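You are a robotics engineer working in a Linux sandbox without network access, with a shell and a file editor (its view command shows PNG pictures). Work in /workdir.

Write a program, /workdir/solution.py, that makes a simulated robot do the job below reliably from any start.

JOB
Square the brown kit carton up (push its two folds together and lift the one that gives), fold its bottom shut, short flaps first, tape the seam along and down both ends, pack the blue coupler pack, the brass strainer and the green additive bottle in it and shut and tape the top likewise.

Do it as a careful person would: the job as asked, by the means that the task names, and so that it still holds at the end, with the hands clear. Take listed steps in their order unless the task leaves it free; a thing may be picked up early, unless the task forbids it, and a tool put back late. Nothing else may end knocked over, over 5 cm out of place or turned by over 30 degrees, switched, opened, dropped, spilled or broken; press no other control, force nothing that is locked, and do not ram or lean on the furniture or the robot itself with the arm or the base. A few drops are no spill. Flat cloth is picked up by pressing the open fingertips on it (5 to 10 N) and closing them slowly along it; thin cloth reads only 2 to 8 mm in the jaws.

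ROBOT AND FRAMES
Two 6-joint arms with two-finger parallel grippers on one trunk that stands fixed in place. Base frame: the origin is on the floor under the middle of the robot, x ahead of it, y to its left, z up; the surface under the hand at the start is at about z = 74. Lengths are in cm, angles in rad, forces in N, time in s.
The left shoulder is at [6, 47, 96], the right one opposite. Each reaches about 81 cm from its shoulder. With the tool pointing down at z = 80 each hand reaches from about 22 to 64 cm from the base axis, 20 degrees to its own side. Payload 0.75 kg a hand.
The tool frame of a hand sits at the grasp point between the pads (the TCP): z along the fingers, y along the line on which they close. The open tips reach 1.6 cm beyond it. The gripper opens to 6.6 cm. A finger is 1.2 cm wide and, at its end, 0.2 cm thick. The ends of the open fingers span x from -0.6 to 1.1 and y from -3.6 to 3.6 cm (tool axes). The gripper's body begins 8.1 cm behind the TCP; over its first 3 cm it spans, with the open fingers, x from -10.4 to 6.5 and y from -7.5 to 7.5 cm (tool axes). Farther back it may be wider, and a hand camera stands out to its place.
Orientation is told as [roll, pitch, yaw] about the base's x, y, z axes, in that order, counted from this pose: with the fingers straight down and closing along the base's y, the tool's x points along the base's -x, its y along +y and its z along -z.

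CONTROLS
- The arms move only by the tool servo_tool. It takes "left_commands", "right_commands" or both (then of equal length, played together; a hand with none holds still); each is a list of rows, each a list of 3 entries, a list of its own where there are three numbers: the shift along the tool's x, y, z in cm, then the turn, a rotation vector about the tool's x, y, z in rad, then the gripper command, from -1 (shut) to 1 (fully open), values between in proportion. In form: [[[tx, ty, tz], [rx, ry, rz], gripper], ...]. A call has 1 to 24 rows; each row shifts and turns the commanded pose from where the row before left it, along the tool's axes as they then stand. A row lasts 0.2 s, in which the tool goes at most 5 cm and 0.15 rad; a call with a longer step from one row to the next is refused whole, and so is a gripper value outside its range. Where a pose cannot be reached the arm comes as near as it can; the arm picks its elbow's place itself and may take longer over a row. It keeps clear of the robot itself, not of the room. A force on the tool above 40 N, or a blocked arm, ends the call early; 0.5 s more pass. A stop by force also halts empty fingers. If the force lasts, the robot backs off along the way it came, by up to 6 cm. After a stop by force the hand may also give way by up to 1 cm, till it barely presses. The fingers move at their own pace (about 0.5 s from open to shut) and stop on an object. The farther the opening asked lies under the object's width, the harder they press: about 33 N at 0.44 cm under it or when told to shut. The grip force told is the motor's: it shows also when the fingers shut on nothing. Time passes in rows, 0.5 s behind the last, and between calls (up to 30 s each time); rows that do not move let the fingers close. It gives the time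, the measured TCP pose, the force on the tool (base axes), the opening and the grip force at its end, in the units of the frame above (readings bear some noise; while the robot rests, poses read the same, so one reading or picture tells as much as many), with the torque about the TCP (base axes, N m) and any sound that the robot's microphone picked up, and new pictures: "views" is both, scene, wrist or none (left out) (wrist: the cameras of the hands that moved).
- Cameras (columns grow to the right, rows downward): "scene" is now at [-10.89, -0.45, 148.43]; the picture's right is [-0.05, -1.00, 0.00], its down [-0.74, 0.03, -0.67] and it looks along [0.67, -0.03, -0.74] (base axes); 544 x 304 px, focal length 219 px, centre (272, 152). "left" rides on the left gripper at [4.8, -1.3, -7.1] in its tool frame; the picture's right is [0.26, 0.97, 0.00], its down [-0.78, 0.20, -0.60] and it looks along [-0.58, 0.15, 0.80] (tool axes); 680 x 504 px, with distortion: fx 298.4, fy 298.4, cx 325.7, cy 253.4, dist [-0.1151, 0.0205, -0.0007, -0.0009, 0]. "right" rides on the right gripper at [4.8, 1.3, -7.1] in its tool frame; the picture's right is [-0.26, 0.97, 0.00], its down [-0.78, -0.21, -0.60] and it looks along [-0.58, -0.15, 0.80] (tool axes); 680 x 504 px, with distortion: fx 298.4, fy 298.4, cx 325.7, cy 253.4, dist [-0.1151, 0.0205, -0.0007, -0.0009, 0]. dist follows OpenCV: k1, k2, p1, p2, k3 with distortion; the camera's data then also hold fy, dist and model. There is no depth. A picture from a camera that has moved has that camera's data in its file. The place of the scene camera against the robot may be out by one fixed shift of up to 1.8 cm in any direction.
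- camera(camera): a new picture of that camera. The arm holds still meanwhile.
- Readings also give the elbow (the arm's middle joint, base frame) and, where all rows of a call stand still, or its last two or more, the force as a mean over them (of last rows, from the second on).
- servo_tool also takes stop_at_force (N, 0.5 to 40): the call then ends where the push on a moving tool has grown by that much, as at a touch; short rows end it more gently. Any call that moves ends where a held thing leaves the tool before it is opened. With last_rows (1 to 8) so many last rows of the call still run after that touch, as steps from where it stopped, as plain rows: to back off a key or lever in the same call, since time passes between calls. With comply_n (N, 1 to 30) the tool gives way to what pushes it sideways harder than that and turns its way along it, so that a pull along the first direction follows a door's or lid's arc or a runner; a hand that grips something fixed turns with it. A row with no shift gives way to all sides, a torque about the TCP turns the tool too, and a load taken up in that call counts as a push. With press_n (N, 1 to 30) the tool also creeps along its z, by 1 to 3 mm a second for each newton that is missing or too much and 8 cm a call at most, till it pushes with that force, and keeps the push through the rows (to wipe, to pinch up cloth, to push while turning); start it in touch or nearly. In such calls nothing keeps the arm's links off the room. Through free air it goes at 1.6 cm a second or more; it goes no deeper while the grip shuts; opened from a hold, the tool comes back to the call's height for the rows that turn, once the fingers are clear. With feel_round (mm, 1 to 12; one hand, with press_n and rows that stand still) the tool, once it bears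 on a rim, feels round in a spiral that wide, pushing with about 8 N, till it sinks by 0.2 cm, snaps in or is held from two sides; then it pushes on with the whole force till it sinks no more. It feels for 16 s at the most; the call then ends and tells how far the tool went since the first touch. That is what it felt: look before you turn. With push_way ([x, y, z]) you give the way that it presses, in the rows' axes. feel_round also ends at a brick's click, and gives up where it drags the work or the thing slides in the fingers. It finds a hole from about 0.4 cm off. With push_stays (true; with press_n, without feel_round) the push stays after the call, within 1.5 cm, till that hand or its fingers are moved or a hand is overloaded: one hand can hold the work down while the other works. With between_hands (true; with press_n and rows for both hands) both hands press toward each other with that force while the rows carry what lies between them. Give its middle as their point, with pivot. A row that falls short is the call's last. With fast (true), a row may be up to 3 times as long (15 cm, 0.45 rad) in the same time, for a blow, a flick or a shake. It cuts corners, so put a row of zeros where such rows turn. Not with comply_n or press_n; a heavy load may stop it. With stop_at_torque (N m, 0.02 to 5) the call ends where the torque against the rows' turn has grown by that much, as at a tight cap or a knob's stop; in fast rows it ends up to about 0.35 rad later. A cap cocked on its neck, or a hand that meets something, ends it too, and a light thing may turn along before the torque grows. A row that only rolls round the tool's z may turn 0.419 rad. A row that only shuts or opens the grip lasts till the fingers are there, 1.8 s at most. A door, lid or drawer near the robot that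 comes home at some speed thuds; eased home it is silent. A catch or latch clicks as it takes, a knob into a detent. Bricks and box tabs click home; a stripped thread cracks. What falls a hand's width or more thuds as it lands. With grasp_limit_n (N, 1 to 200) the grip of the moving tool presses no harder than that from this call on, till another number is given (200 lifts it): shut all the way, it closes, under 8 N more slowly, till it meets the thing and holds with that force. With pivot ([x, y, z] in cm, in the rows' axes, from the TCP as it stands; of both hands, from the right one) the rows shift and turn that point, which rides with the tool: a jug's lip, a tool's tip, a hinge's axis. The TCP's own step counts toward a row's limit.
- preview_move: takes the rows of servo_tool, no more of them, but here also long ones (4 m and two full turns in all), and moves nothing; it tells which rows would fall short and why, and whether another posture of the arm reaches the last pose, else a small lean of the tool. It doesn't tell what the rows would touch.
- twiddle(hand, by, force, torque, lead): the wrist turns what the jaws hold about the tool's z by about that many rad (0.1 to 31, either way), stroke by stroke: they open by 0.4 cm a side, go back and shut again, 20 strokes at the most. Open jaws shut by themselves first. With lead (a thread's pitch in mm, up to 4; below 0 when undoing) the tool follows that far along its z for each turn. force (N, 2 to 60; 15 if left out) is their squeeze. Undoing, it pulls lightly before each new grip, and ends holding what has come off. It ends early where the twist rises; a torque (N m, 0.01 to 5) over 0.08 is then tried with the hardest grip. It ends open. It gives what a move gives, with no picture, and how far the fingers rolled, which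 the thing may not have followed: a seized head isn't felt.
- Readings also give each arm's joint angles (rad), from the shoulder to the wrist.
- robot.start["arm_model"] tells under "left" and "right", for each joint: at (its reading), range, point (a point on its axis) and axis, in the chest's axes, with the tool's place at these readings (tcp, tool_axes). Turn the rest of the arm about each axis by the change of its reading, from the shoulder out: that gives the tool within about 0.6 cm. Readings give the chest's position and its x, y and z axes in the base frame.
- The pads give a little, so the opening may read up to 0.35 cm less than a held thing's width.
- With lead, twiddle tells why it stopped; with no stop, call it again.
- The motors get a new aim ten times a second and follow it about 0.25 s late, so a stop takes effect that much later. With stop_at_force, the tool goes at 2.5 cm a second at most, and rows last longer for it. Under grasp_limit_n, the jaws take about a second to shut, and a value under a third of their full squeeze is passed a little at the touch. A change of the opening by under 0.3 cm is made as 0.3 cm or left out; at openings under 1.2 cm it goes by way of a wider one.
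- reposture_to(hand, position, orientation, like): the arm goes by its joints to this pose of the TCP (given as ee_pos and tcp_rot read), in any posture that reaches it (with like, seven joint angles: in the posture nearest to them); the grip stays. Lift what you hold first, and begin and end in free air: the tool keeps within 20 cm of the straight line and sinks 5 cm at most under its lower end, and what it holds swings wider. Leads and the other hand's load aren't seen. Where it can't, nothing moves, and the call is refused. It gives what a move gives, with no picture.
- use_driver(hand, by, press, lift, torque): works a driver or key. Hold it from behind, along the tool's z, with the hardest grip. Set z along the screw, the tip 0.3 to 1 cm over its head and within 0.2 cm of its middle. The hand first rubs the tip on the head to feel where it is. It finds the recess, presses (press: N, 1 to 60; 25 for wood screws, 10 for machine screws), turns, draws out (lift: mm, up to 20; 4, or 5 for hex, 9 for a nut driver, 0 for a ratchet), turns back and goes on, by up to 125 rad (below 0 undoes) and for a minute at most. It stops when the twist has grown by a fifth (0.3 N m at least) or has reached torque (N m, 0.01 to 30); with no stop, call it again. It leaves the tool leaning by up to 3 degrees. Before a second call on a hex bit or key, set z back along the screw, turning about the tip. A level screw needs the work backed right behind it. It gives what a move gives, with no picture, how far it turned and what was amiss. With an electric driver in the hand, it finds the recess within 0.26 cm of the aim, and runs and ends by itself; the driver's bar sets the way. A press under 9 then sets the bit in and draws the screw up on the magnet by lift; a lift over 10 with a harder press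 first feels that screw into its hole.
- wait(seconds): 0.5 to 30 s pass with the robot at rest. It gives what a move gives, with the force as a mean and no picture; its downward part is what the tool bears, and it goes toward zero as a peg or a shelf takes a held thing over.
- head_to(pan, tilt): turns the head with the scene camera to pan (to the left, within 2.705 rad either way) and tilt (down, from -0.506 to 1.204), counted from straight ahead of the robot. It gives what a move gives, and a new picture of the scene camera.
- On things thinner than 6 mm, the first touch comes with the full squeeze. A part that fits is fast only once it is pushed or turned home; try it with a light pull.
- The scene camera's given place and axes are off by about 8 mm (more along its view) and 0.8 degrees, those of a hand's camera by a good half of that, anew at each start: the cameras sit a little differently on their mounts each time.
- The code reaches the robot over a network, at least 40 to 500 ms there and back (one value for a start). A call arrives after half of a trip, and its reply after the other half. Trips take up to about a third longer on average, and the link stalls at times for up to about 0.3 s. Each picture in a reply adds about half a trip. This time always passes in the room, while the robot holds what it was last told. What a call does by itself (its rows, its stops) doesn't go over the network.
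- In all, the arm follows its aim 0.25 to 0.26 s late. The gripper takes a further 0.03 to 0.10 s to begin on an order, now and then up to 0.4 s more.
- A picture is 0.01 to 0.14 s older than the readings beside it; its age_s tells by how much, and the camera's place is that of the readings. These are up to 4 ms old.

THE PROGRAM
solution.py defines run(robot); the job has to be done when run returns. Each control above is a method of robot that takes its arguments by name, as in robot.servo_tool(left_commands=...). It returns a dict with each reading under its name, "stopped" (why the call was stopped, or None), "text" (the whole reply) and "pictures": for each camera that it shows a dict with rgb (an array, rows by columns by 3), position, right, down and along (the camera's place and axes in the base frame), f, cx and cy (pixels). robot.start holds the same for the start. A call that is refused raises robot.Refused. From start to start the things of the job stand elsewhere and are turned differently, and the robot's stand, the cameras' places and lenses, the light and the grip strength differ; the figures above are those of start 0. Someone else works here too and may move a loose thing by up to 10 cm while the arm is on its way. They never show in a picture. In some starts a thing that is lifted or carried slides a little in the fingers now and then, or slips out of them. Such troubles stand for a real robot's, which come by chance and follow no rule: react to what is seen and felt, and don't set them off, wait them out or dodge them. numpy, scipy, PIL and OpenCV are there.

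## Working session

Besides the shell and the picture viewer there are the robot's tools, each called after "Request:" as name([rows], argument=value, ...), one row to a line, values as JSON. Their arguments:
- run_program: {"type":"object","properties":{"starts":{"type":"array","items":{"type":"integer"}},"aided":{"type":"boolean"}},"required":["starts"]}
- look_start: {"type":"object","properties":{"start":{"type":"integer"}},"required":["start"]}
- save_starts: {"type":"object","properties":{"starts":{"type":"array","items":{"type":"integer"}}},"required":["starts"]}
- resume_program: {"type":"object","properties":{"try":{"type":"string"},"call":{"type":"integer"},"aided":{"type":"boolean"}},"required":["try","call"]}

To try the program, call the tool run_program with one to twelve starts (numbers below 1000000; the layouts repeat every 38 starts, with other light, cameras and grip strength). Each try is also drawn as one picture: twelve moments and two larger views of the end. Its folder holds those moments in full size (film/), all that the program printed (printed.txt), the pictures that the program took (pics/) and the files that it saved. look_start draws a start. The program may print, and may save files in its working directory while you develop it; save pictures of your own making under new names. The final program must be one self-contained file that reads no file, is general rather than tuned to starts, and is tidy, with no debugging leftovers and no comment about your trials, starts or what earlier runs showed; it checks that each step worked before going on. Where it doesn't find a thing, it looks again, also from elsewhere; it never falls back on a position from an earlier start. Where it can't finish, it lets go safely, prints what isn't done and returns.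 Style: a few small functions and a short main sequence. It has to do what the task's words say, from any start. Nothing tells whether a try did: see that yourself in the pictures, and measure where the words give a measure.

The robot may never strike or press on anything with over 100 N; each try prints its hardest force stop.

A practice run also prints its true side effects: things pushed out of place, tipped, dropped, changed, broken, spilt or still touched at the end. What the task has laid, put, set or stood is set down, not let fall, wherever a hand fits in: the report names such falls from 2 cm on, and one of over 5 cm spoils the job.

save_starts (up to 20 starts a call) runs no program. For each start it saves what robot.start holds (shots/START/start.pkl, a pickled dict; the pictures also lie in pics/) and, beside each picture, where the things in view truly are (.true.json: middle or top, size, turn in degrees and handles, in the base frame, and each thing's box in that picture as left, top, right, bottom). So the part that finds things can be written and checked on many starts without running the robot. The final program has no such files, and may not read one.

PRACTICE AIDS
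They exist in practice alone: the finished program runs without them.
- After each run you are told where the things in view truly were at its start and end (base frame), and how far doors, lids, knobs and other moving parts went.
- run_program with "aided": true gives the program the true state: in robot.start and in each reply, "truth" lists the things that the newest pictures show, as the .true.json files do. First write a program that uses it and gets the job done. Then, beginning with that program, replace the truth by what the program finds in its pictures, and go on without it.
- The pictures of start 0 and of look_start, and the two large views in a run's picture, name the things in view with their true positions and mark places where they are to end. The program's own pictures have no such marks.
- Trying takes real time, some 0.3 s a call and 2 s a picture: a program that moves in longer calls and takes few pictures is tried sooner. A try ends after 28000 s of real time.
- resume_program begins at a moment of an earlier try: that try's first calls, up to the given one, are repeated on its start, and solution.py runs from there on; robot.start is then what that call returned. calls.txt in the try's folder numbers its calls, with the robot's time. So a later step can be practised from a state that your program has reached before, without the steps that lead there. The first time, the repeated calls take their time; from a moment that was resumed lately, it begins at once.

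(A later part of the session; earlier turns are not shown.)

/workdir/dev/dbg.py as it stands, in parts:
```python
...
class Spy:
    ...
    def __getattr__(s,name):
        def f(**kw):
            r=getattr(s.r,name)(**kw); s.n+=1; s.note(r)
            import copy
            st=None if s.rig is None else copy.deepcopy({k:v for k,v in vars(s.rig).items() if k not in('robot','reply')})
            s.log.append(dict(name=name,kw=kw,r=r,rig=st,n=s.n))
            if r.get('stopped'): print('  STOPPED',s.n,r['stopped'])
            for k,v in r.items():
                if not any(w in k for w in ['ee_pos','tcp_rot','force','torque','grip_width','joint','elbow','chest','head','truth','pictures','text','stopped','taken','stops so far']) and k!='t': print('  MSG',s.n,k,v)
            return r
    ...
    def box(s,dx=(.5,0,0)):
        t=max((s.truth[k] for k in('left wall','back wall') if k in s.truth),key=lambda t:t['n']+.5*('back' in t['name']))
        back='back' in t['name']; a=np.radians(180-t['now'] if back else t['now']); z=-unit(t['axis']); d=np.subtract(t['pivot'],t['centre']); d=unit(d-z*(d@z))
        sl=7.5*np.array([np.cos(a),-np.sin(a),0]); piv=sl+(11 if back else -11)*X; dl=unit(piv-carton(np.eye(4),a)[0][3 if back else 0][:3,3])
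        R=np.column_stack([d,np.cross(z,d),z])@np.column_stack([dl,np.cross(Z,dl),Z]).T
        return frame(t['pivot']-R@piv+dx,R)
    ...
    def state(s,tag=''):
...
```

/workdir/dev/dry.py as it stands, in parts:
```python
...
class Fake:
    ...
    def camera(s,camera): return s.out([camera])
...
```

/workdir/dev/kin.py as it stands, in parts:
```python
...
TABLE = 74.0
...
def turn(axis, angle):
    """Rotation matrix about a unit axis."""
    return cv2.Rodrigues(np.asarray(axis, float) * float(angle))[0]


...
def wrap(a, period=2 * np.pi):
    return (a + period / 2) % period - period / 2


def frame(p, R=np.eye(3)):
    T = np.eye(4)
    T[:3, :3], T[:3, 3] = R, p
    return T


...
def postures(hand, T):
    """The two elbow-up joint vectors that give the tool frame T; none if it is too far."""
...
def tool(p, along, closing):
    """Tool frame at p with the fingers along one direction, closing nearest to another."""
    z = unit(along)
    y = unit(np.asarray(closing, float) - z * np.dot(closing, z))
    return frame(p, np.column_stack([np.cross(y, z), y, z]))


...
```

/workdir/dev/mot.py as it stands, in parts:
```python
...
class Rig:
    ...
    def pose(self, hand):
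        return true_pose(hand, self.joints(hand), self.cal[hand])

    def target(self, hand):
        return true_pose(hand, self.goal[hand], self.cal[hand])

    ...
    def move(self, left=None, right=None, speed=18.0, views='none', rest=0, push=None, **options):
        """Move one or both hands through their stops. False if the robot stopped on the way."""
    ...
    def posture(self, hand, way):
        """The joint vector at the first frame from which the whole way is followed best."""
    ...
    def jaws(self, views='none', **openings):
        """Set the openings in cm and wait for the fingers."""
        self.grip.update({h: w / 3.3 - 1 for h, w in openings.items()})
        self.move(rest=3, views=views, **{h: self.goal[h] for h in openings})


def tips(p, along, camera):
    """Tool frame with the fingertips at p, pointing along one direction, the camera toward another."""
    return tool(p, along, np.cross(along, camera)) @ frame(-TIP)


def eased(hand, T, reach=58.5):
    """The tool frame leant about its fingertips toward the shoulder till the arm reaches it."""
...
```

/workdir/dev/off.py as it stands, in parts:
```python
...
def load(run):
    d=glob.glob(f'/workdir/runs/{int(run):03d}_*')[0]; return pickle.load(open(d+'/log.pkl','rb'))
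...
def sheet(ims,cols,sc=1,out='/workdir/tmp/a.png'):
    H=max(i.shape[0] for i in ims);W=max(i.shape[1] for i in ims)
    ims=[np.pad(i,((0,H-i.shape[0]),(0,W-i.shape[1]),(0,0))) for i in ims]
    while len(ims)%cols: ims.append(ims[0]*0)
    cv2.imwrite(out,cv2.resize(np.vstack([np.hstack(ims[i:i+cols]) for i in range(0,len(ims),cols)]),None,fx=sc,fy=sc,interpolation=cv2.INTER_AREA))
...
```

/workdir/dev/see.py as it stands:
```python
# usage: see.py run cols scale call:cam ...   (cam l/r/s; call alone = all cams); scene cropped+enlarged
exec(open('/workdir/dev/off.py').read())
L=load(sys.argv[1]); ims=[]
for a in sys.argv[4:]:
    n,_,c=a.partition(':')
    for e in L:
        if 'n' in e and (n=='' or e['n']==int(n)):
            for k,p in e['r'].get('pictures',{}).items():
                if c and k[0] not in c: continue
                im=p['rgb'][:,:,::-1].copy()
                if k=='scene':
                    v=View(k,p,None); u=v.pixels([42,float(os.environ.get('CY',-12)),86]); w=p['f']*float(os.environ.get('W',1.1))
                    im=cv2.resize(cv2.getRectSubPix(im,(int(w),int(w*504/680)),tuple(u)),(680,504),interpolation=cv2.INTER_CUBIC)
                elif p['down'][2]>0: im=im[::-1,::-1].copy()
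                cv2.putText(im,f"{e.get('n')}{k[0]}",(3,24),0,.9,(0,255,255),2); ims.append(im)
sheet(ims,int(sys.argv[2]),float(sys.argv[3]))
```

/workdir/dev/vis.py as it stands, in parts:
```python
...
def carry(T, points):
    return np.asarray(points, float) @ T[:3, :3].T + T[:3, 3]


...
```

View /workdir/runs/044_start19/film.png

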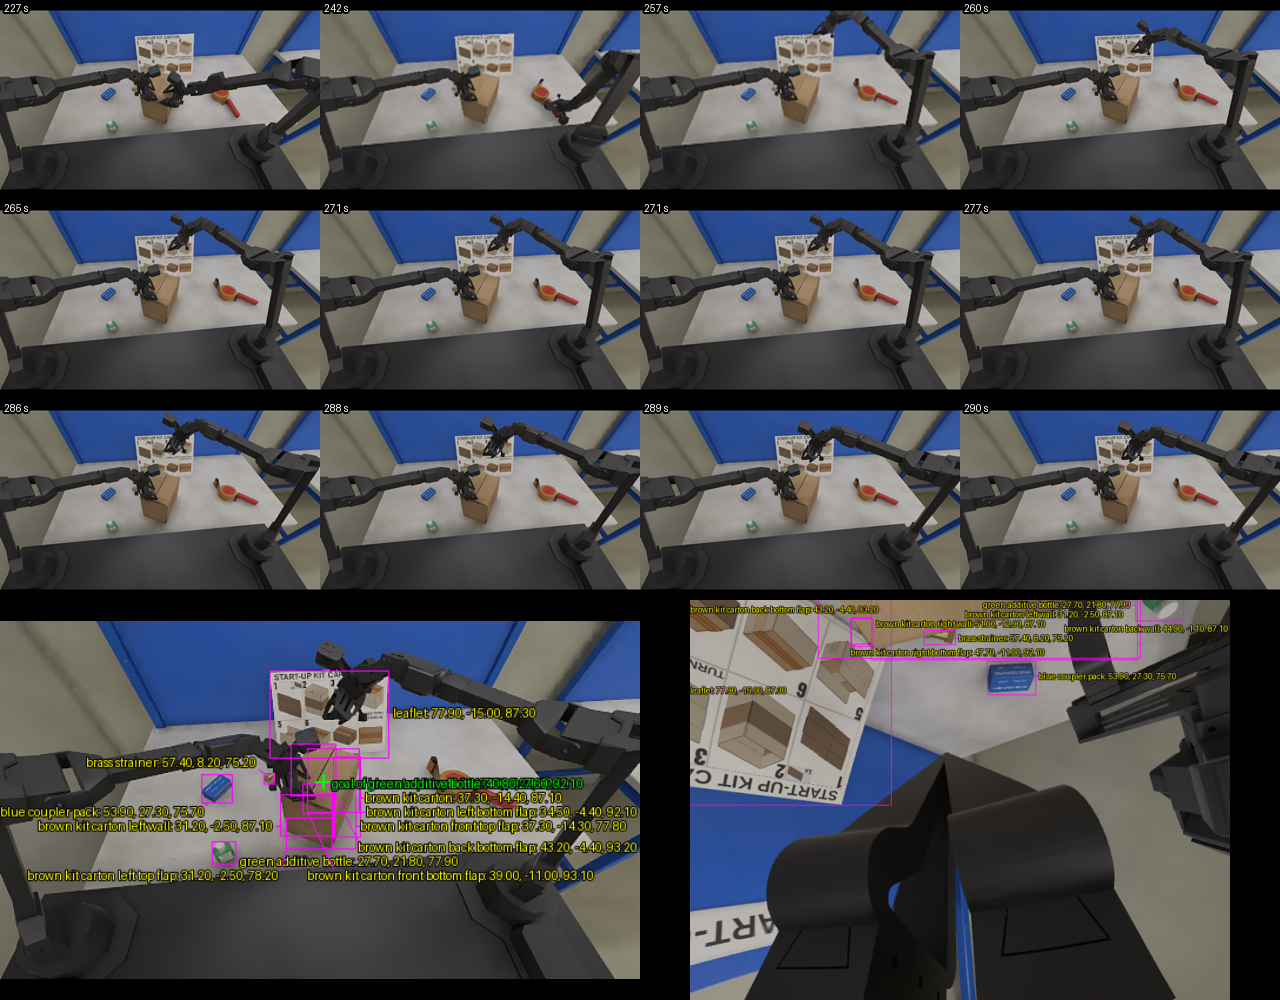

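```bash
cd /workdir; cat > tmp/x.py <<'E'
exec(open('/workdir/dev/off.py').read())
for run in (42,44,41,38):
  for e in load(run):
    r=e['r']
    if 'right_grip_width' in r and (e.get('n',999)>=110 and e.get('n',0)<122):
        t={t['name']:t for t in r['truth']}.get('red tape gun')
        print(run,e.get('n'),r['t'],r['right_grip_width'],r['right_grasp_force'],r['right_ee_pos'],t and (t['centre'],t['yaw'],t['tilt']),r['stopped'] if 'stopped' in r else '')
E
python3 tmp/x.py; tail -22 runs/044_start19/calls.txt | cut -c1-150 | head -12
```

```text
42 None 207.2 6.6 0.0 [46.26, -10.48, 95.95] None None
42 110 229.1 6.6 0.0 [32.2, -7.65, 101.98] None None
42 111 234.6 6.6 0.0 [42.05, -38.15, 99.72] None None
42 112 237.8 6.6 0.1 [37.31, -51.69, 97.72] ([41.6, -50.1, 76.9], 5.0, 0) None
42 113 242.2 6.6 0.0 [38.41, -51.91, 76.44] ([41.6, -50.1, 76.9], 5.0, 0) None
42 114 244.1 2.17 32.9 [38.48, -51.91, 76.4] ([41.7, -50.2, 76.9], 6.0, 0) None
42 115 248.4 2.17 32.4 [40.32, -51.77, 95.61] ([44.8, -50.3, 96.4], 5.0, 8) None
42 116 253.8 2.17 32.9 [60.26, -30.11, 111.21] ([58.3, -28.3, 107.4], 102.0, 80) None
42 117 256.9 2.17 32.8 [59.91, -16.34, 115.0] ([61.1, -17.4, 110.7], 69.0, 100) None
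42 118 259.3 2.17 33.3 [58.2, -15.53, 105.13] ([59.4, -16.8, 100.7], 84.0, 98) None
42 119 261.2 2.17 32.4 [56.2, -14.57, 105.58] ([57.4, -15.8, 101.1], 85.0, 98) None
42 120 262.7 2.17 32.6 [56.13, -14.55, 107.1] ([57.3, -15.8, 102.6], 83.0, 98) None
42 121 264.1 2.17 32.9 [56.15, -14.55, 108.94] ([57.2, -15.8, 104.5], 83.0, 98) None
44 None 259.5 0.0 25.1 [57.53, -15.59, 103.57] None None
44 120 261.2 0.0 25.5 [57.68, -15.4, 103.78] None None
44 121 263.5 0.0 24.8 [55.42, -13.99, 103.85] None None
41 None 207.2 6.6 0.0 [46.26, -10.48, 95.95] None None
41 110 228.6 6.6 0.1 [33.22, -7.24, 102.39] None None
41 111 234.1 6.6 0.0 [42.52, -38.14, 100.28] None None
41 112 237.3 6.6 0.1 [37.44, -51.72, 97.79] ([41.6, -50.1, 76.9], 5.0, 0) None
41 113 241.8 6.6 0.0 [38.46, -51.92, 76.47] ([41.6, -50.1, 76.9], 5.0, 0) None
41 114 243.6 2.17 33.0 [38.56, -51.91, 76.51] ([41.7, -50.2, 76.9], 6.0, 0) None
41 115 247.6 2.17 33.1 [40.35, -51.9, 95.66] ([44.7, -50.5, 96.9], 5.0, 1) None
41 116 253.1 2.17 32.5 [56.28, -32.16, 109.96] ([54.1, -30.7, 106.3], 108.0, 76) None
41 117 255.9 2.17 32.9 [56.96, -20.41, 115.0] ([57.8, -22.0, 110.8], 77.0, 94) None
41 118 258.3 2.17 33.4 [55.35, -19.45, 105.81] ([56.2, -21.3, 101.5], 114.0, 92) None
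41 119 260.2 2.17 33.1 [53.49, -18.08, 105.85] ([54.3, -19.9, 101.6], 125.0, 91) None
41 120 261.7 2.17 32.9 [53.39, -17.99, 107.31] ([54.1, -19.8, 103.1], 128.0, 91) None
41 121 263.1 2.17 33.0 [53.39, -17.97, 108.78] ([54.1, -19.7, 104.6], 127.0, 91) None
38 None 229.8 6.6 0.0 [35.02, -8.06, 102.2] None None
38 112 230.8 6.6 0.1 [35.05, -8.04, 102.26] None None
38 113 236.2 6.6 0.1 [42.38, -38.95, 100.6] None None
38 114 239.7 6.6 0.1 [36.78, -51.69, 98.42] None None
38 115 244.1 6.6 0.0 [38.1, -51.91, 77.25] ([41.6, -50.1, 76.9], 5.0, 0) None
38 116 246.1 2.17 33.4 [38.2, -51.91, 77.29] ([41.7, -50.2, 76.9], 6.0, 0) None
38 117 250.8 2.17 32.9 [39.75, -51.68, 96.05] ([44.4, -50.1, 96.5], 6.0, 1) None
38 118 256.2 2.17 32.8 [59.22, -29.42, 110.99] ([57.4, -27.7, 107.0], 116.0, 73) None
38 119 259.2 2.17 32.8 [58.67, -15.21, 114.52] ([60.0, -16.0, 110.1], 112.0, 92) None
38 120 261.5 2.17 32.8 [56.76, -14.53, 105.57] ([58.1, -15.5, 101.0], 171.0, 89) None
38 121 263.5 2.17 32.6 [54.86, -13.72, 105.63] ([56.2, -14.6, 101.1], 171.0, 89) None
114 244.1 s servo_tool
115 248.4 s servo_tool
116 253.8 s servo_tool
117 257.1 s servo_tool
118 259.5 s servo_tool
119 259.6 s camera
120 261.2 s servo_tool
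121 263.5 s servo_tool
122 265.3 s servo_tool
123 267.3 s servo_tool
124 269.2 s servo_tool
125 271.0 s servo_tool
```

```bash
cd /workdir
cat > dev/e19.py <<'E'
def stand(spy):
    T=spy.box(); return frame([T[0,3],T[1,3],TABLE],turn(Z,wrap(np.arctan2(T[1,0],T[0,0])+.8,np.pi)-.8))
t=np.radians(40); H0=tool([-4.6,-1.65,-.9],[np.sin(t),0,-np.cos(t)],-Y)
def inhand(rig,spy):
    t=spy.truth['red tape gun']; c,h=carry(H0@inv(rig.pose('right')),np.array([t['centre'],t['handles'][0]])+[.5,0,0])
    print('inhand',c,h); return inv(frame(c,turn(Y,np.arctan2(h[2]-c[2],c[0]-h[0]))))@H0
def main(rig,spy):
    spy.camera(camera='scene'); spy.state()
    G=frame([42.1,-50.1,76.9],turn(Z,np.radians(5)))
    rig.move(right=rig.posture('right',[frame(22*Z)@G@H0,G@H0]),views='wrist')
    rig.move(right=G@H0,speed=8,rest=1)
    rig.jaws(right=0,views='wrist'); H=H0
    rig.load['right']=[(carry(inv(H),[3.3,0,0]),4.2*Z)]; rig.point['right']=carry(inv(H),[14.15,-5.05,0])
    rig.move(right=frame([3,0,20])@G@H,speed=8,views='both'); U=stand(spy); top=18.9
    if rig.reply['right_grip_width']<1.5: return
    def gun(s,z,tilt):
        a=np.radians(tilt); return U@tool([s,0,top+z],-Y,[np.cos(a),0,np.sin(a)])@frame([-14.15,5.05,0])@H
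    rig.move(right=postures('right',gun(17,3,0))[0],speed=12,views='wrist',rest=1); H=rig.H=inhand(rig,spy)
    def st(tag):
        r=rig.reply; print(spy.n,tag,carry(inv(U)@rig.pose('right')@inv(H),[14.15,-5.05,0])-top*Z,np.round(U[:3,:3].T@r['right_wrist_force']),U[:3,:3].T@r['right_wrist_torque'],r['right_grip_width'],r.get('heard'),(inv(U)@stand(spy))[:2,3])
    rig.move(right=gun(14.5,-5.5,-3),speed=6,rest=1,views='wrist'); st('near')
    for f in (3,4.5,6):
        rig.move(right=gun(12.5,-5,-3),speed=3,rest=4,push={'right':-f*U[:3,0]}); st(f)
        rig.move(right=gun(12.5,-2.5,-3),speed=3,rest=1,views='both'); st('up')
        if rig.reply.get('heard'): break
        if f<6: rig.move(right=gun(13.5,-5,-3),speed=3,rest=1,push={'right':0*Z}); st('back')
    rig.move(right=gun(12.5,-.3,-3),speed=3,rest=1); st('up')
    rig.move(right=[gun(12.3,.9,0),gun(11.4,1.4,2),gun(9.5,1.2,5)],speed=3,rest=1,push={'right':-2*U[:3,0]}); st('over')
    for s,f in ((8,3),(6,7),(4,12)): rig.move(right=gun(s,1.,8),speed=3,rest=1,views='scene',push={'right':-2*U[:3,0]-f*Z}); st(s)
    spy.camera(camera='left')
E
./mk -r 42 110 e19 | tail -1
```

```text
dry ok
```

Request:
resume_program(try="042_start19", call=110, aided=true)

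```text
start 19: the program ran to its end; ended at 280 s after 20 calls; force stops 0; side effects: kit carton back bottom is still touched; kit carton front bottom is still touched; kit gun is still touched; picture: runs/045_start19/film.png
truly, at the start (base frame, cm): brown kit carton middle [40.0, -7.5, 74.2], turned -90.0 degrees; blue coupler pack middle [53.9, 27.3, 75.7], turned -37.0 degrees; brown kit carton inside top [35.0, -7.5, 81.8], turned -90.0 degrees; brass strainer middle [57.4, 8.2, 75.2], turned 121.0 degrees; green additive bottle middle [30.4, 18.5, 77.9], turned 127.0 degrees; brown kit carton left bottom flap middle [31.0, -4.0, 74.8], turned to 0.0 degrees (shut 90.0, open 0.0); brown kit carton front bottom flap middle [30.6, -7.5, 74.2], turned to 0.0 degrees (shut 90.0, open 0.0); brown kit carton back bottom flap middle [30.6, -22.5, 75.1], turned to 0.0 degrees (shut 90.0, open 0.0); brown kit carton left wall middle [40.0, -4.0, 74.8], turned to 2.0 degrees (shut 90.0, open 0.0); brown kit carton back wall middle [40.0, -22.5, 75.1], turned to 178.0 degrees (shut 90.0, open 0.0); brown kit carton left top flap middle [49.0, -4.0, 74.8], turned to 0.0 degrees (shut 90.0, open 0.0); brown kit carton front top flap middle [49.4, -7.5, 74.2], turned to 0.0 degrees (shut 90.0, open 0.0); brown kit carton back top flap middle [49.4, -22.5, 75.1], turned to 0.0 degrees (shut 90.0, open 0.0)
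truly, at the end (base frame, cm): brown kit carton middle [36.9, -14.2, 87.1], turned -27.0 degrees; blue coupler pack middle [53.9, 27.3, 75.7], turned -37.0 degrees; brown kit carton inside top [40.4, -7.4, 92.1], turned -27.0 degrees; brass strainer middle [57.4, 8.2, 75.2], turned 121.0 degrees; green additive bottle middle [27.7, 21.8, 77.9], turned 117.0 degrees; brown kit carton left bottom flap middle [34.1, -4.3, 92.1], turned to 93.4 degrees (shut 90.0, open 0.0); red tape gun middle [47.0, -10.9, 108.7], turned -28.0 degrees; brown kit carton left wall middle [30.8, -2.4, 87.1], turned to 87.4 degrees (shut 90.0, open 0.0); brown kit carton back bottom flap middle [42.8, -4.2, 92.7], turned to 90.4 degrees (shut 90.0, open 0.0); brown kit carton front bottom flap middle [38.6, -10.8, 92.7], turned to 90.4 degrees (shut 90.0, open 0.0); brown kit carton back wall middle [44.5, -0.8, 87.1], turned to 92.6 degrees (shut 90.0, open 0.0); brown kit carton left top flap middle [30.8, -2.4, 78.2], turned to -0.2 degrees (shut 90.0, open 0.0); brown kit carton front top flap middle [36.9, -14.1, 77.8], turned to 1.3 degrees (shut 90.0, open 0.0); leaflet middle [77.9, -15.0, 87.3], turned -90.0 degrees
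truly, parts that move: brown kit carton left bottom flap turns from 90 (shut) to 0 (open) degrees: 0 at the start, 0 to 93.5 on the way, 93.4 at the end; brown kit carton front bottom flap turns from 90 (shut) to 0 (open) degrees: 0 at the start, 0 to 90.4 on the way, 90.4 at the end; brown kit carton back bottom flap turns from 90 (shut) to 0 (open) degrees: 0 at the start, 0 to 90.4 on the way, 90.4 at the end; brown kit carton left wall turns from 90 (shut) to 0 (open) degrees: 2 at the start, 2 to 87.5 on the way, 87.4 at the end; brown kit carton back wall turns from 90 (shut) to 0 (open) degrees: 178 at the start, 92.5 to 178 on the way, 92.6 at the end; brown kit carton left top flap turns from 90 (shut) to 0 (open) degrees: 0 at the start, -0.2 to 0 on the way, -0.2 at the end; brown kit carton front top flap turns from 90 (shut) to 0 (open) degrees: 0 at the start, 0 to 1.3 on the way, 1.3 at the end; brown kit carton back top flap turns from 90 (shut) to 0 (open) degrees: 0 at the start, 0 to 0 on the way, 0 at the end
111  bab=90 frb=90 frt=1 leb=93 lew=87 ton[37.2, -14.4, 87.2] y-27 t90 |l [35.  -3.8 94.8] e[0.3 0.2 0.2] F[ 4. -4. 13.] w6.58 |r [ 32.9  -7.8 102.4] e[-0.1 -0.1 -0. ] F[-1. -0. -2.] w6.60
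inhand [0.17 0.06 0.03] [-9.22 -1.74  0.6 ]
119 near [14.63  0.02 -5.82] [ 5.  6. -2.] [-0.02  0.1   0.04] 2.17 None [-0.18  0.09]
120 3 [12.33 -0.05 -5.31] [ 9.  7. -3.] [-0.05 -0.51  0.05] 2.17 None [-0.15  0.05]
121 up [12.32 -0.05 -2.72] [ 0. -4. -7.] [ 0.12 -0.45 -0.07] 2.17 None [-0.15  0.05]
122 back [13.64  0.17 -4.65] [ 1.  2. -2.] [-0.07  0.11  0.07] 2.17 None [-0.15  0.05]
123 4.5 [12.17  0.03 -5.4 ] [ 9.  5. -3.] [ 0.01 -0.57  0.08] 2.17 None [-0.35  0.  ]
  MSG 124 heard rip
124 up [12.11  0.03 -2.66] [-0. -6. -8.] [ 0.08 -0.62 -0.02] 2.17 rip [-0.31 -0.05]
  MSG 125 heard rip
125 up [11.92  0.23  0.29] [-2. -7. -6.] [ 0.06 -0.47 -0.04] 2.17 rip [-0.31 -0.05]
126 over [8.7  0.37 1.16] [ 5.  6. -0.] [-0.07  0.19  0.01] 2.17 None [-0.37  0.04]
  MSG 127 heard rip
127 8 [7.33 0.34 1.27] [4. 5. 3.] [-0.14  0.11  0.07] 2.17 rip [-0.37  0.04]
  MSG 128 heard rip
128 6 [5.51 0.17 1.19] [3. 4. 6.] [-0.17  0.03  0.07] 2.17 rip [-0.37  0.04]
  MSG 129 heard rip
129 4 [3.63 0.01 1.13] [ 3.  5. 10.] [-0.23  0.02  0.06] 2.17 rip [-0.37  0.04]
```

```bash
cd /workdir && python3 dev/see.py 45 3 .7 115:r 119:r 124:r 127:s 129:s 130
```

```text
(no output)
```

View /workdir/tmp/a.png

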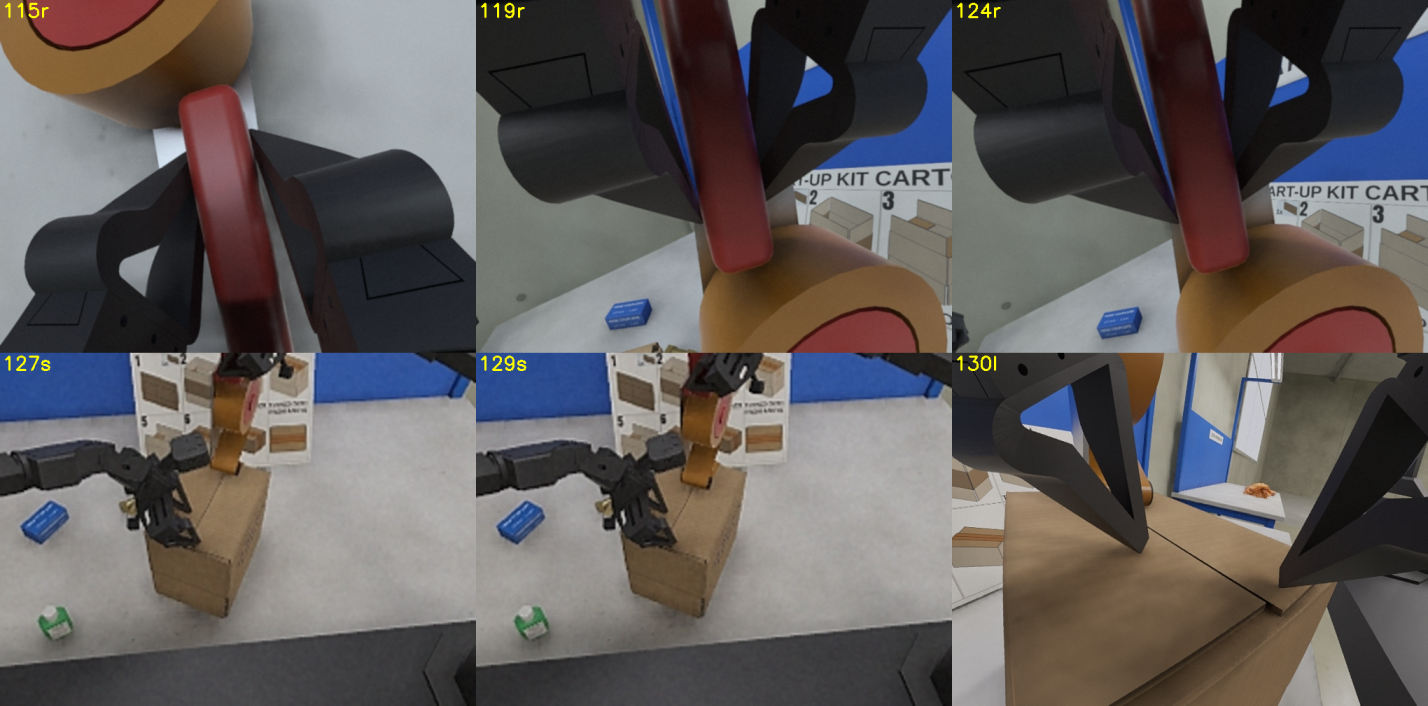

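```bash
cd /workdir && sed -n 1,6p dev/e19.py > dev/g0.py && cat > dev/e20.py <<'E'
def main(rig,spy):
    U=stand(spy); top=18.9; H=rig.H
    def gun(s,z,tilt,y=0):
        a=np.radians(tilt); return U@tool([s,y,top+z],-Y,[np.cos(a),0,np.sin(a)])@frame([-14.15,5.05,0])@H
    def st(tag):
        r=rig.reply; print(spy.n,tag,carry(inv(U)@rig.pose('right')@inv(H),[14.15,-5.05,0])-top*Z,np.round(U[:3,:3].T@r['right_wrist_force']),U[:3,:3].T@r['right_wrist_torque'],r['right_grip_width'],r.get('heard'),(inv(U)@stand(spy))[:2,3])
    rig.move(right=gun(4,1.,8),push={'right':-5*Z})
    T=rig.target('left')
    rig.move(left=frame(5*Z)@T,push={'left':0*Z},speed=4,views='both',rest=2); spy.state('left off')
    for eye in ([6,14,top+10],[17,13,top+3]):
        eye=carry(U,eye)
        rig.move(left=eased('left',tool(eye,carry(U,[9,0,top])-eye,-U[:3,0])@inv(tool([4.8,-1.3,-7.1],[-.2,.05,1],Y))@frame(-6*Z)),views='wrist',rest=1)
    rig.move(right=gun(4,4,8),push={'right':0*Z},speed=3,rest=2,views='scene'); st('lift'); spy.state(); spy.camera(camera='left')
    rig.move(right=gun(-2,7,8),speed=3,rest=2,views='scene'); st('lift'); spy.state(); spy.camera(camera='left')
E
./mk -r 45 129 g0 e20 | tail -5
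```

```text
  MSG 136 heard rip
  MSG 137 heard rip
137 lift [-1.9   0.19  9.08] [ 3.  5. 10.] [-0.23  0.01  0.06] 0.0 rip [ 0. -0.]
  MSG 138 heard rip
dry ok
```

Request:
resume_program(try="045_start19", call=129, aided=true)

```text
start 19: the program ran to its end; ended at 298 s after 9 calls; force stops 0; side effects: kit gun is still touched; picture: runs/046_start19/film.png
truly, at the start (base frame, cm): brown kit carton middle [40.0, -7.5, 74.2], turned -90.0 degrees; blue coupler pack middle [53.9, 27.3, 75.7], turned -37.0 degrees; brown kit carton inside top [35.0, -7.5, 81.8], turned -90.0 degrees; brass strainer middle [57.4, 8.2, 75.2], turned 121.0 degrees; green additive bottle middle [30.4, 18.5, 77.9], turned 127.0 degrees; brown kit carton left bottom flap middle [31.0, -4.0, 74.8], turned to 0.0 degrees (shut 90.0, open 0.0); brown kit carton front bottom flap middle [30.6, -7.5, 74.2], turned to 0.0 degrees (shut 90.0, open 0.0); brown kit carton back bottom flap middle [30.6, -22.5, 75.1], turned to 0.0 degrees (shut 90.0, open 0.0); brown kit carton left wall middle [40.0, -4.0, 74.8], turned to 2.0 degrees (shut 90.0, open 0.0); brown kit carton back wall middle [40.0, -22.5, 75.1], turned to 178.0 degrees (shut 90.0, open 0.0); brown kit carton left top flap middle [49.0, -4.0, 74.8], turned to 0.0 degrees (shut 90.0, open 0.0); brown kit carton front top flap middle [49.4, -7.5, 74.2], turned to 0.0 degrees (shut 90.0, open 0.0); brown kit carton back top flap middle [49.4, -22.5, 75.1], turned to 0.0 degrees (shut 90.0, open 0.0)
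truly, at the end (base frame, cm): brown kit carton middle [36.9, -14.2, 87.1], turned -27.0 degrees; blue coupler pack middle [53.9, 27.3, 75.7], turned -37.0 degrees; brown kit carton inside top [40.4, -7.4, 92.1], turned -27.0 degrees; brass strainer middle [57.4, 8.2, 75.2], turned 121.0 degrees; green additive bottle middle [27.7, 21.8, 77.9], turned 117.0 degrees; red tape gun middle [41.7, -7.9, 114.6], turned -42.0 degrees; brown kit carton right wall middle [50.6, -12.6, 87.1], turned to 87.4 degrees (shut 90.0, open 0.0); brown kit carton right bottom flap middle [47.3, -10.8, 92.1], turned to 93.9 degrees (shut 90.0, open 0.0); brown kit carton back wall middle [44.5, -0.8, 87.1], turned to 92.6 degrees (shut 90.0, open 0.0); brown kit carton back bottom flap middle [42.8, -4.2, 92.7], turned to 90.4 degrees (shut 90.0, open 0.0); brown kit carton right top flap middle [50.6, -12.6, 78.2], turned to 0.4 degrees (shut 90.0, open 0.0); brown kit carton back top flap middle [44.5, -0.8, 77.8], turned to 0.2 degrees (shut 90.0, open 0.0); brown kit carton front bottom flap middle [38.6, -10.8, 92.7], turned to 90.4 degrees (shut 90.0, open 0.0); leaflet middle [77.9, -15.0, 87.3], turned -90.0 degrees; brown kit carton left bottom flap middle [34.1, -4.3, 92.1], turned to 93.4 degrees (shut 90.0, open 0.0); brown kit carton left wall middle [30.8, -2.4, 87.1], turned to 87.4 degrees (shut 90.0, open 0.0)
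truly, parts that move: brown kit carton left bottom flap turns from 90 (shut) to 0 (open) degrees: 0 at the start, 0 to 93.5 on the way, 93.4 at the end; brown kit carton front bottom flap turns from 90 (shut) to 0 (open) degrees: 0 at the start, 0 to 90.4 on the way, 90.4 at the end; brown kit carton back bottom flap turns from 90 (shut) to 0 (open) degrees: 0 at the start, 0 to 90.4 on the way, 90.4 at the end; brown kit carton left wall turns from 90 (shut) to 0 (open) degrees: 2 at the start, 2 to 87.5 on the way, 87.4 at the end; brown kit carton back wall turns from 90 (shut) to 0 (open) degrees: 178 at the start, 92.5 to 178 on the way, 92.6 at the end; brown kit carton left top flap turns from 90 (shut) to 0 (open) degrees: 0 at the start, -0.2 to 0 on the way, -0.2 at the end; brown kit carton front top flap turns from 90 (shut) to 0 (open) degrees: 0 at the start, 0 to 1.3 on the way, 1.2 at the end; brown kit carton back top flap turns from 90 (shut) to 0 (open) degrees: 0 at the start, 0 to 0.2 on the way, 0.2 at the end
131 left off bab=90 frb=90 frt=1 gun[46.8, -10.9, 108.8] y-42 t88 leb=93 lew=87 ton[36.9, -14.2, 87.1] y-27 t90 |l [34.7 -4.  99.5] e[-0.1  0.  -0.2] F[-1.  0. -2.] w6.58 |r [ 45.8  -8.7 113.2] e[-0.1 -0.1  0.2] F[ 1.  1. -1.] w2.17
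135 lift [ 4.14 -0.05  4.26] [-3. -5. -8.] [0.13 0.14 0.  ] 2.17 None [ 0.01 -0.  ]
135  bab=90 frb=90 gun[46.9, -10.8, 111.9] y-44 t88 leb=93 lew=87 rib=93 riw=87 ton[36.9, -14.2, 87.1] y-27 t90 |l [58.9 -2.3 92.1] e[0.  0.  0.7] F[-4.  3.  2.] w6.58 |r [ 45.9  -8.6 116.3] e[ 0.  -0.   0.3] F[-5. -3. -8.] w2.17
137 lift [-1.76  0.12  6.82] [-0.  1. -7.] [0.15 0.11 0.05] 2.17 None [ 0.01 -0.  ]
137  bab=90 frb=90 gun[41.7, -7.9, 114.6] y-42 t88 leb=93 lew=87 rib=93 riw=87 ton[36.9, -14.2, 87.1] y-27 t90 |l [58.9 -2.3 92. ] e[ 0.1 -0.   0.7] F[-4.  2.  1.] w6.58 |r [ 40.7  -5.7 118.9] e[ 0.2  0.  -0.2] F[ 0.  1. -7.] w2.17
```

```bash
cd /workdir && python3 dev/see.py 46 3 .7 132:l 133:l 134:l 135:s 137:s 138
```

```text
(no output)
```

View /workdir/tmp/a.png

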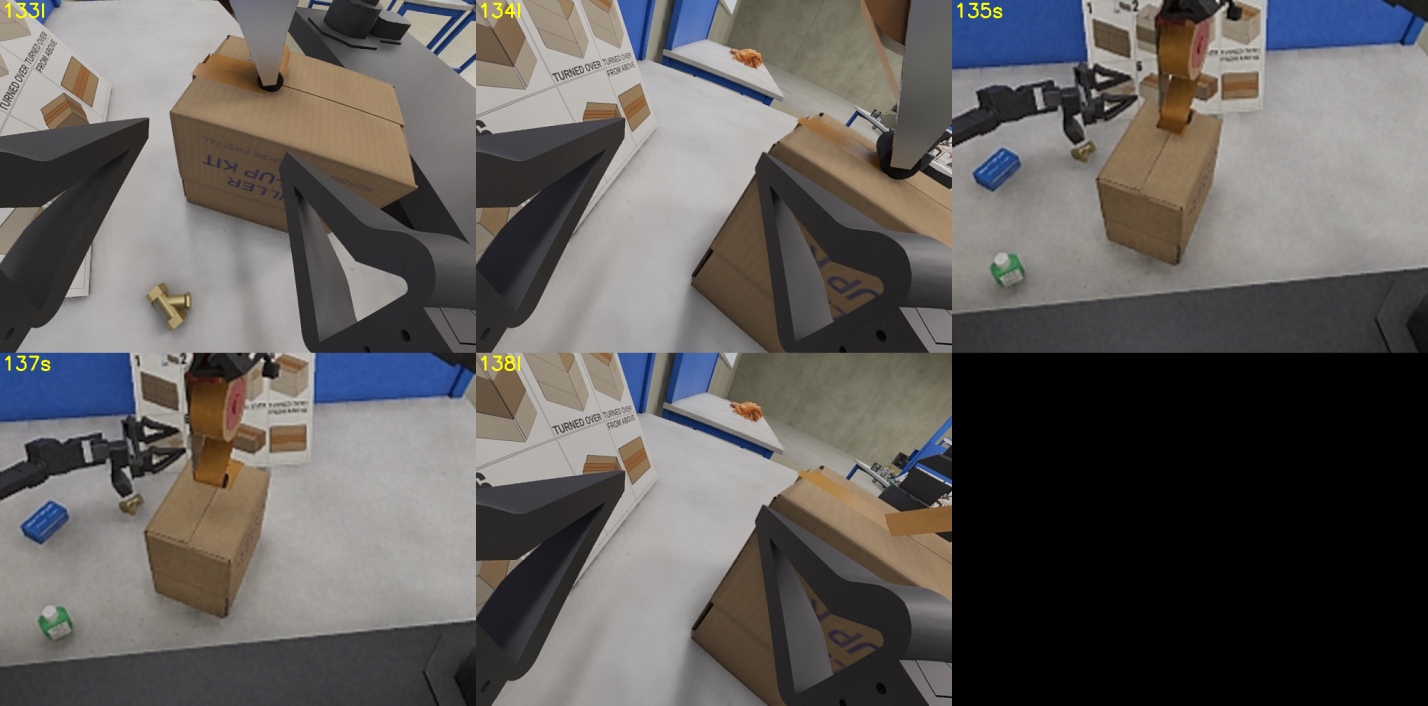

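```bash
cd /workdir
cat > tmp/x.py <<'E'
exec(open('/workdir/dev/off.py').read())
L={e.get('n'):e for e in load(46)}
ims=[]
for n,c in ((133,(330,110)),(134,(530,200)),(138,(560,210))):
    p=L[n]['r']['pictures']['left']; im=p['rgb'][:,:,::-1]
    if p['down'][2]>0: im=im[::-1,::-1]
    ims.append(cv2.resize(cv2.getRectSubPix(im.copy(),(240,180),c),None,fx=2.2,fy=2.2,interpolation=cv2.INTER_CUBIC))
sheet(ims,3)
E
python3 tmp/x.py
```

```text
(no output)
```

View /workdir/tmp/a.png

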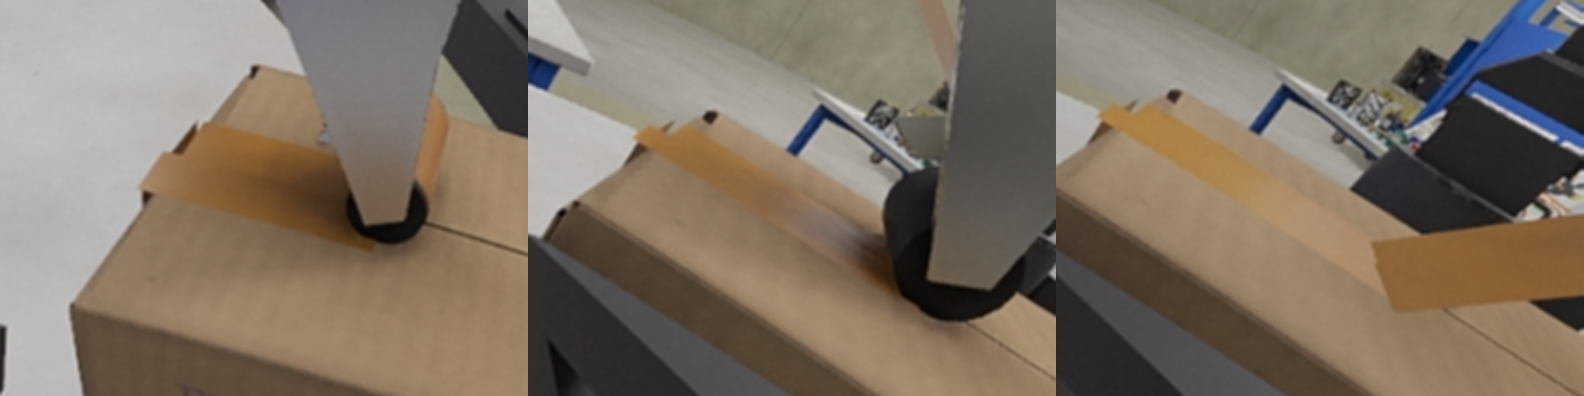

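```bash
cd /workdir && cat > dev/e20.py <<'E'
def main(rig,spy):
    U=stand(spy); top=18.9; H=rig.H
    def gun(s,z,tilt,y=0):
        a=np.radians(tilt); return U@tool([s,y,top+z],-Y,[np.cos(a),0,np.sin(a)])@frame([-14.15,5.05,0])@H
    def st(tag):
        r=rig.reply; print(spy.n,tag,carry(inv(U)@rig.pose('right')@inv(H),[14.15,-5.05,0])-top*Z,np.round(U[:3,:3].T@r['right_wrist_force']),U[:3,:3].T@r['right_wrist_torque'],r['right_grip_width'],(inv(U)@stand(spy))[:2,3])
    rig.move(right=gun(4,1.,8),push={'right':-7*Z})
    T=rig.target('left'); P=lambda z:U@tips([-1,6.5,top+z],[0,-np.tan(np.radians(37)),-1],-Z)
    rig.move(left=[frame(2*Z)@T,P(2)],push={'left':0*Z},speed=6)
    rig.move(left=P(0),speed=4)
    rig.move(left=P(0),push={'left':-18*Z},views='scene',rest=1); spy.state('left aside')
    for s,t in ((-2,15),(-7,30),(-10.5,45)):
        if not rig.move(right=gun(s,1.1,t),speed=4,rest=1,views='scene'): return
        st(s)
    for a,t in ((45,52),(90,56)):
        n=np.array([-np.sin(np.radians(a)),0,np.cos(np.radians(a))])
        if not rig.move(right=gun(-11.2+1.35*n[0],-.3+1.35*n[2],t),speed=3,rest=1,views='scene',push={'right':-6*U[:3,:3]@n}): return
        st(a)
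    for z in (-2.5,-5):
        if not rig.move(right=gun(-12.5,z,56),speed=3,rest=1,views='scene'): return
        st(z)
    for t in (48,42,36,30,24):
        a=np.radians(t); out=max(0,-np.sin(a)+2.55*np.cos(a)-1.2)
        if not rig.move(right=gun(-12.5-out,-5,t),speed=3,rest=1,views='scene'): return
        st(t)
    rig.move(right=gun(-17,-4,30),speed=3,rest=1,views='scene',push={'right':0*Z}); st('off')
    rig.move(right=gun(-17,-4,30,-8),speed=5,rest=1,views='scene'); st('off')
E
./mk -r 45 129 g0 e20 | grep -E "WARN|dry|Trace|Stuck"; sed -i "s/'stopped','taken'/'stopped','taken'/" dev/dbg.py
```

```text
dry ok
```

Request:
resume_program(try="045_start19", call=129, aided=true)

```text
start 19: the program ran to its end; ended at 317 s after 18 calls; force stops 0; side effects: kit carton back bottom is still touched; kit gun is still touched; picture: runs/047_start19/film.png
truly, at the start (base frame, cm): brown kit carton middle [40.0, -7.5, 74.2], turned -90.0 degrees; blue coupler pack middle [53.9, 27.3, 75.7], turned -37.0 degrees; brown kit carton inside top [35.0, -7.5, 81.8], turned -90.0 degrees; brass strainer middle [57.4, 8.2, 75.2], turned 121.0 degrees; green additive bottle middle [30.4, 18.5, 77.9], turned 127.0 degrees; brown kit carton left bottom flap middle [31.0, -4.0, 74.8], turned to 0.0 degrees (shut 90.0, open 0.0); brown kit carton front bottom flap middle [30.6, -7.5, 74.2], turned to 0.0 degrees (shut 90.0, open 0.0); brown kit carton back bottom flap middle [30.6, -22.5, 75.1], turned to 0.0 degrees (shut 90.0, open 0.0); brown kit carton left wall middle [40.0, -4.0, 74.8], turned to 2.0 degrees (shut 90.0, open 0.0); brown kit carton back wall middle [40.0, -22.5, 75.1], turned to 178.0 degrees (shut 90.0, open 0.0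); brown kit carton left top flap middle [49.0, -4.0, 74.8], turned to 0.0 degrees (shut 90.0, open 0.0); brown kit carton front top flap middle [49.4, -7.5, 74.2], turned to 0.0 degrees (shut 90.0, open 0.0); brown kit carton back top flap middle [49.4, -22.5, 75.1], turned to 0.0 degrees (shut 90.0, open 0.0)
truly, at the end (base frame, cm): brown kit carton middle [36.9, -14.1, 87.1], turned -27.0 degrees; blue coupler pack middle [53.9, 27.3, 75.7], turned -37.0 degrees; brown kit carton inside top [40.4, -7.3, 92.1], turned -27.0 degrees; brass strainer middle [57.4, 8.2, 75.2], turned 121.0 degrees; green additive bottle middle [27.7, 21.8, 77.9], turned 117.0 degrees; brown kit carton back bottom flap middle [42.8, -4.1, 92.7], turned to 90.4 degrees (shut 90.0, open 0.0); red tape gun middle [19.2, -5.7, 103.5], turned -45.0 degrees; brown kit carton back wall middle [44.5, -0.7, 87.1], turned to 92.6 degrees (shut 90.0, open 0.0); brown kit carton left bottom flap middle [34.1, -4.2, 92.1], turned to 93.4 degrees (shut 90.0, open 0.0); brown kit carton front bottom flap middle [38.7, -10.7, 92.7], turned to 90.4 degrees (shut 90.0, open 0.0); brown kit carton left wall middle [30.8, -2.3, 87.1], turned to 87.4 degrees (shut 90.0, open 0.0); brown kit carton left top flap middle [30.8, -2.3, 78.2], turned to -0.2 degrees (shut 90.0, open 0.0); leaflet middle [77.9, -15.0, 87.3], turned -90.0 degrees
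truly, parts that move: brown kit carton left bottom flap turns from 90 (shut) to 0 (open) degrees: 0 at the start, 0 to 93.4 on the way, 93.4 at the end; brown kit carton front bottom flap turns from 90 (shut) to 0 (open) degrees: 0 at the start, 0 to 90.4 on the way, 90.4 at the end; brown kit carton back bottom flap turns from 90 (shut) to 0 (open) degrees: 0 at the start, 0 to 90.4 on the way, 90.4 at the end; brown kit carton left wall turns from 90 (shut) to 0 (open) degrees: 2 at the start, 2 to 87.4 on the way, 87.4 at the end; brown kit carton back wall turns from 90 (shut) to 0 (open) degrees: 178 at the start, 92.6 to 178 on the way, 92.6 at the end; brown kit carton left top flap turns from 90 (shut) to 0 (open) degrees: 0 at the start, -0.2 to 0 on the way, -0.2 at the end; brown kit carton front top flap turns from 90 (shut) to 0 (open) degrees: 0 at the start, 0 to 1.4 on the way, 0.7 at the end; brown kit carton back top flap turns from 90 (shut) to 0 (open) degrees: 0 at the start, 0 to 0 on the way, 0 at the end
133 left aside bab=90 frb=90 frt=1 gun[46.8, -10.9, 108.8] y-42 t88 leb=93 lew=87 ton[36.9, -14.2, 87.1] y-27 t90 |l [43.7 -0.5 94.9] e[0.1 0.1 0.6] F[ 8. -8. 18.] w6.55 |r [ 45.8  -8.7 113.2] e[-0.1 -0.2  0.1] F[1. 0. 0.] w2.17
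  MSG 134 heard rip, rip
134 -2 [-1.7  -0.01  1.01] [0. 5. 4.] [-0.06 -0.08  0.  ] 2.17 [ 0.01 -0.  ]
  MSG 135 heard rip, rip
135 -7 [-6.64 -0.18  1.05] [ 2. -3.  2.] [ 0.18 -0.46  0.13] 2.17 [ 0.01 -0.  ]
  MSG 136 heard rip
136 -10.5 [-10.36  -0.02   0.92] [ 3. -4.  1.] [-0.02 -0.51  0.09] 2.17 [ 0.01 -0.  ]
137 45 [-10.95  -0.24   0.96] [ 3. -4. -2.] [-0.04 -0.05  0.07] 2.17 [ 0.01 -0.  ]
138 90 [-10.29  -0.5    0.98] [ 1. -2. -1.] [0.07 0.07 0.1 ] 2.17 [ 0.01 -0.  ]
139 -2.5 [-9.73  0.11  0.66] [-1.  1.  6.] [-0.03 -0.92 -0.09] 2.19 [-0.05  0.09]
  MSG 140 heard rip
140 -5 [-9.41  0.27 -1.1 ] [-1.  0.  7.] [-0.07 -1.37 -0.06] 2.37 [-0.05  0.09]
  MSG 141 heard rip
141 48 [-9.25  0.51 -1.25] [-3.  5.  6.] [-0.04 -1.17 -0.01] 2.42 [-0.05  0.09]
142 42 [-8.63  0.21 -1.62] [-2.  3.  5.] [-0.08 -1.13  0.03] 2.46 [-0.05  0.09]
143 36 [-8.83  0.54 -1.38] [-2.  4.  7.] [-0.07 -1.12  0.07] 2.48 [-0.05  0.09]
144 30 [-8.8   0.7  -1.31] [-2.  4.  8.] [-0.11 -1.15  0.06] 2.48 [-0.05  0.09]
145 24 [-8.69  0.74 -1.31] [-1.  4. 10.] [-0.12 -1.18  0.08] 2.52 [-0.05  0.09]
  MSG 146 heard snap
146 off [-16.87   0.13  -3.89] [ 4. -4. -5.] [0.14 0.29 0.11] 2.22 [-0.05  0.09]
147 off [-16.84  -8.09  -4.25] [-3.  4. -4.] [0.05 0.3  0.08] 2.22 [-0.05  0.09]
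```

```bash
cd /workdir
python3 - <<'E'
s=open('/workdir/dev/e20.py').read().split('\n')
head='\n'.join(s[:6])
open('/workdir/dev/e21.py','w').write(head+'''
    rig.move(right=[gun(-11.5,1.2,48),gun(-12.7,.5,52)],speed=3,push={'right':0*Z})
    rig.move(right=gun(-12.9,-1.6,56),speed=3,rest=1,views='scene'); st('corner')
    rig.move(right=gun(-12.5,-1.6,56),speed=1,rest=2,views='scene',push={'right':5*U[:3,0]}); st('press')
    for z in (-3,-5):
        if not rig.move(right=gun(-12.5,z,56),speed=3,rest=1,views='scene'): return
        st(z)
    for t in (48,42,36,30,24):
        a=np.radians(t); out=max(0,-np.sin(a)+2.55*np.cos(a)-1.2)
        if not rig.move(right=gun(-12.5-out,-5,t),speed=3,rest=1,views='scene'): return
        st(t)
        if 'snap' in rig.reply.get('heard',''): break
    rig.move(right=gun(-17,-4,t),speed=3,rest=1,views='scene',push={'right':0*Z}); st('off')
    rig.move(right=gun(-17,-2,30,-14),speed=8,rest=1,views='scene'); st('off')
''')
E
python3 dev/see.py 47 3 .6 136:s 141:s 147:s; ./mk -r 47 136 g0 e21 | grep -E "WARN|dry|Trace|Stuck"
```

```text
dry ok
```

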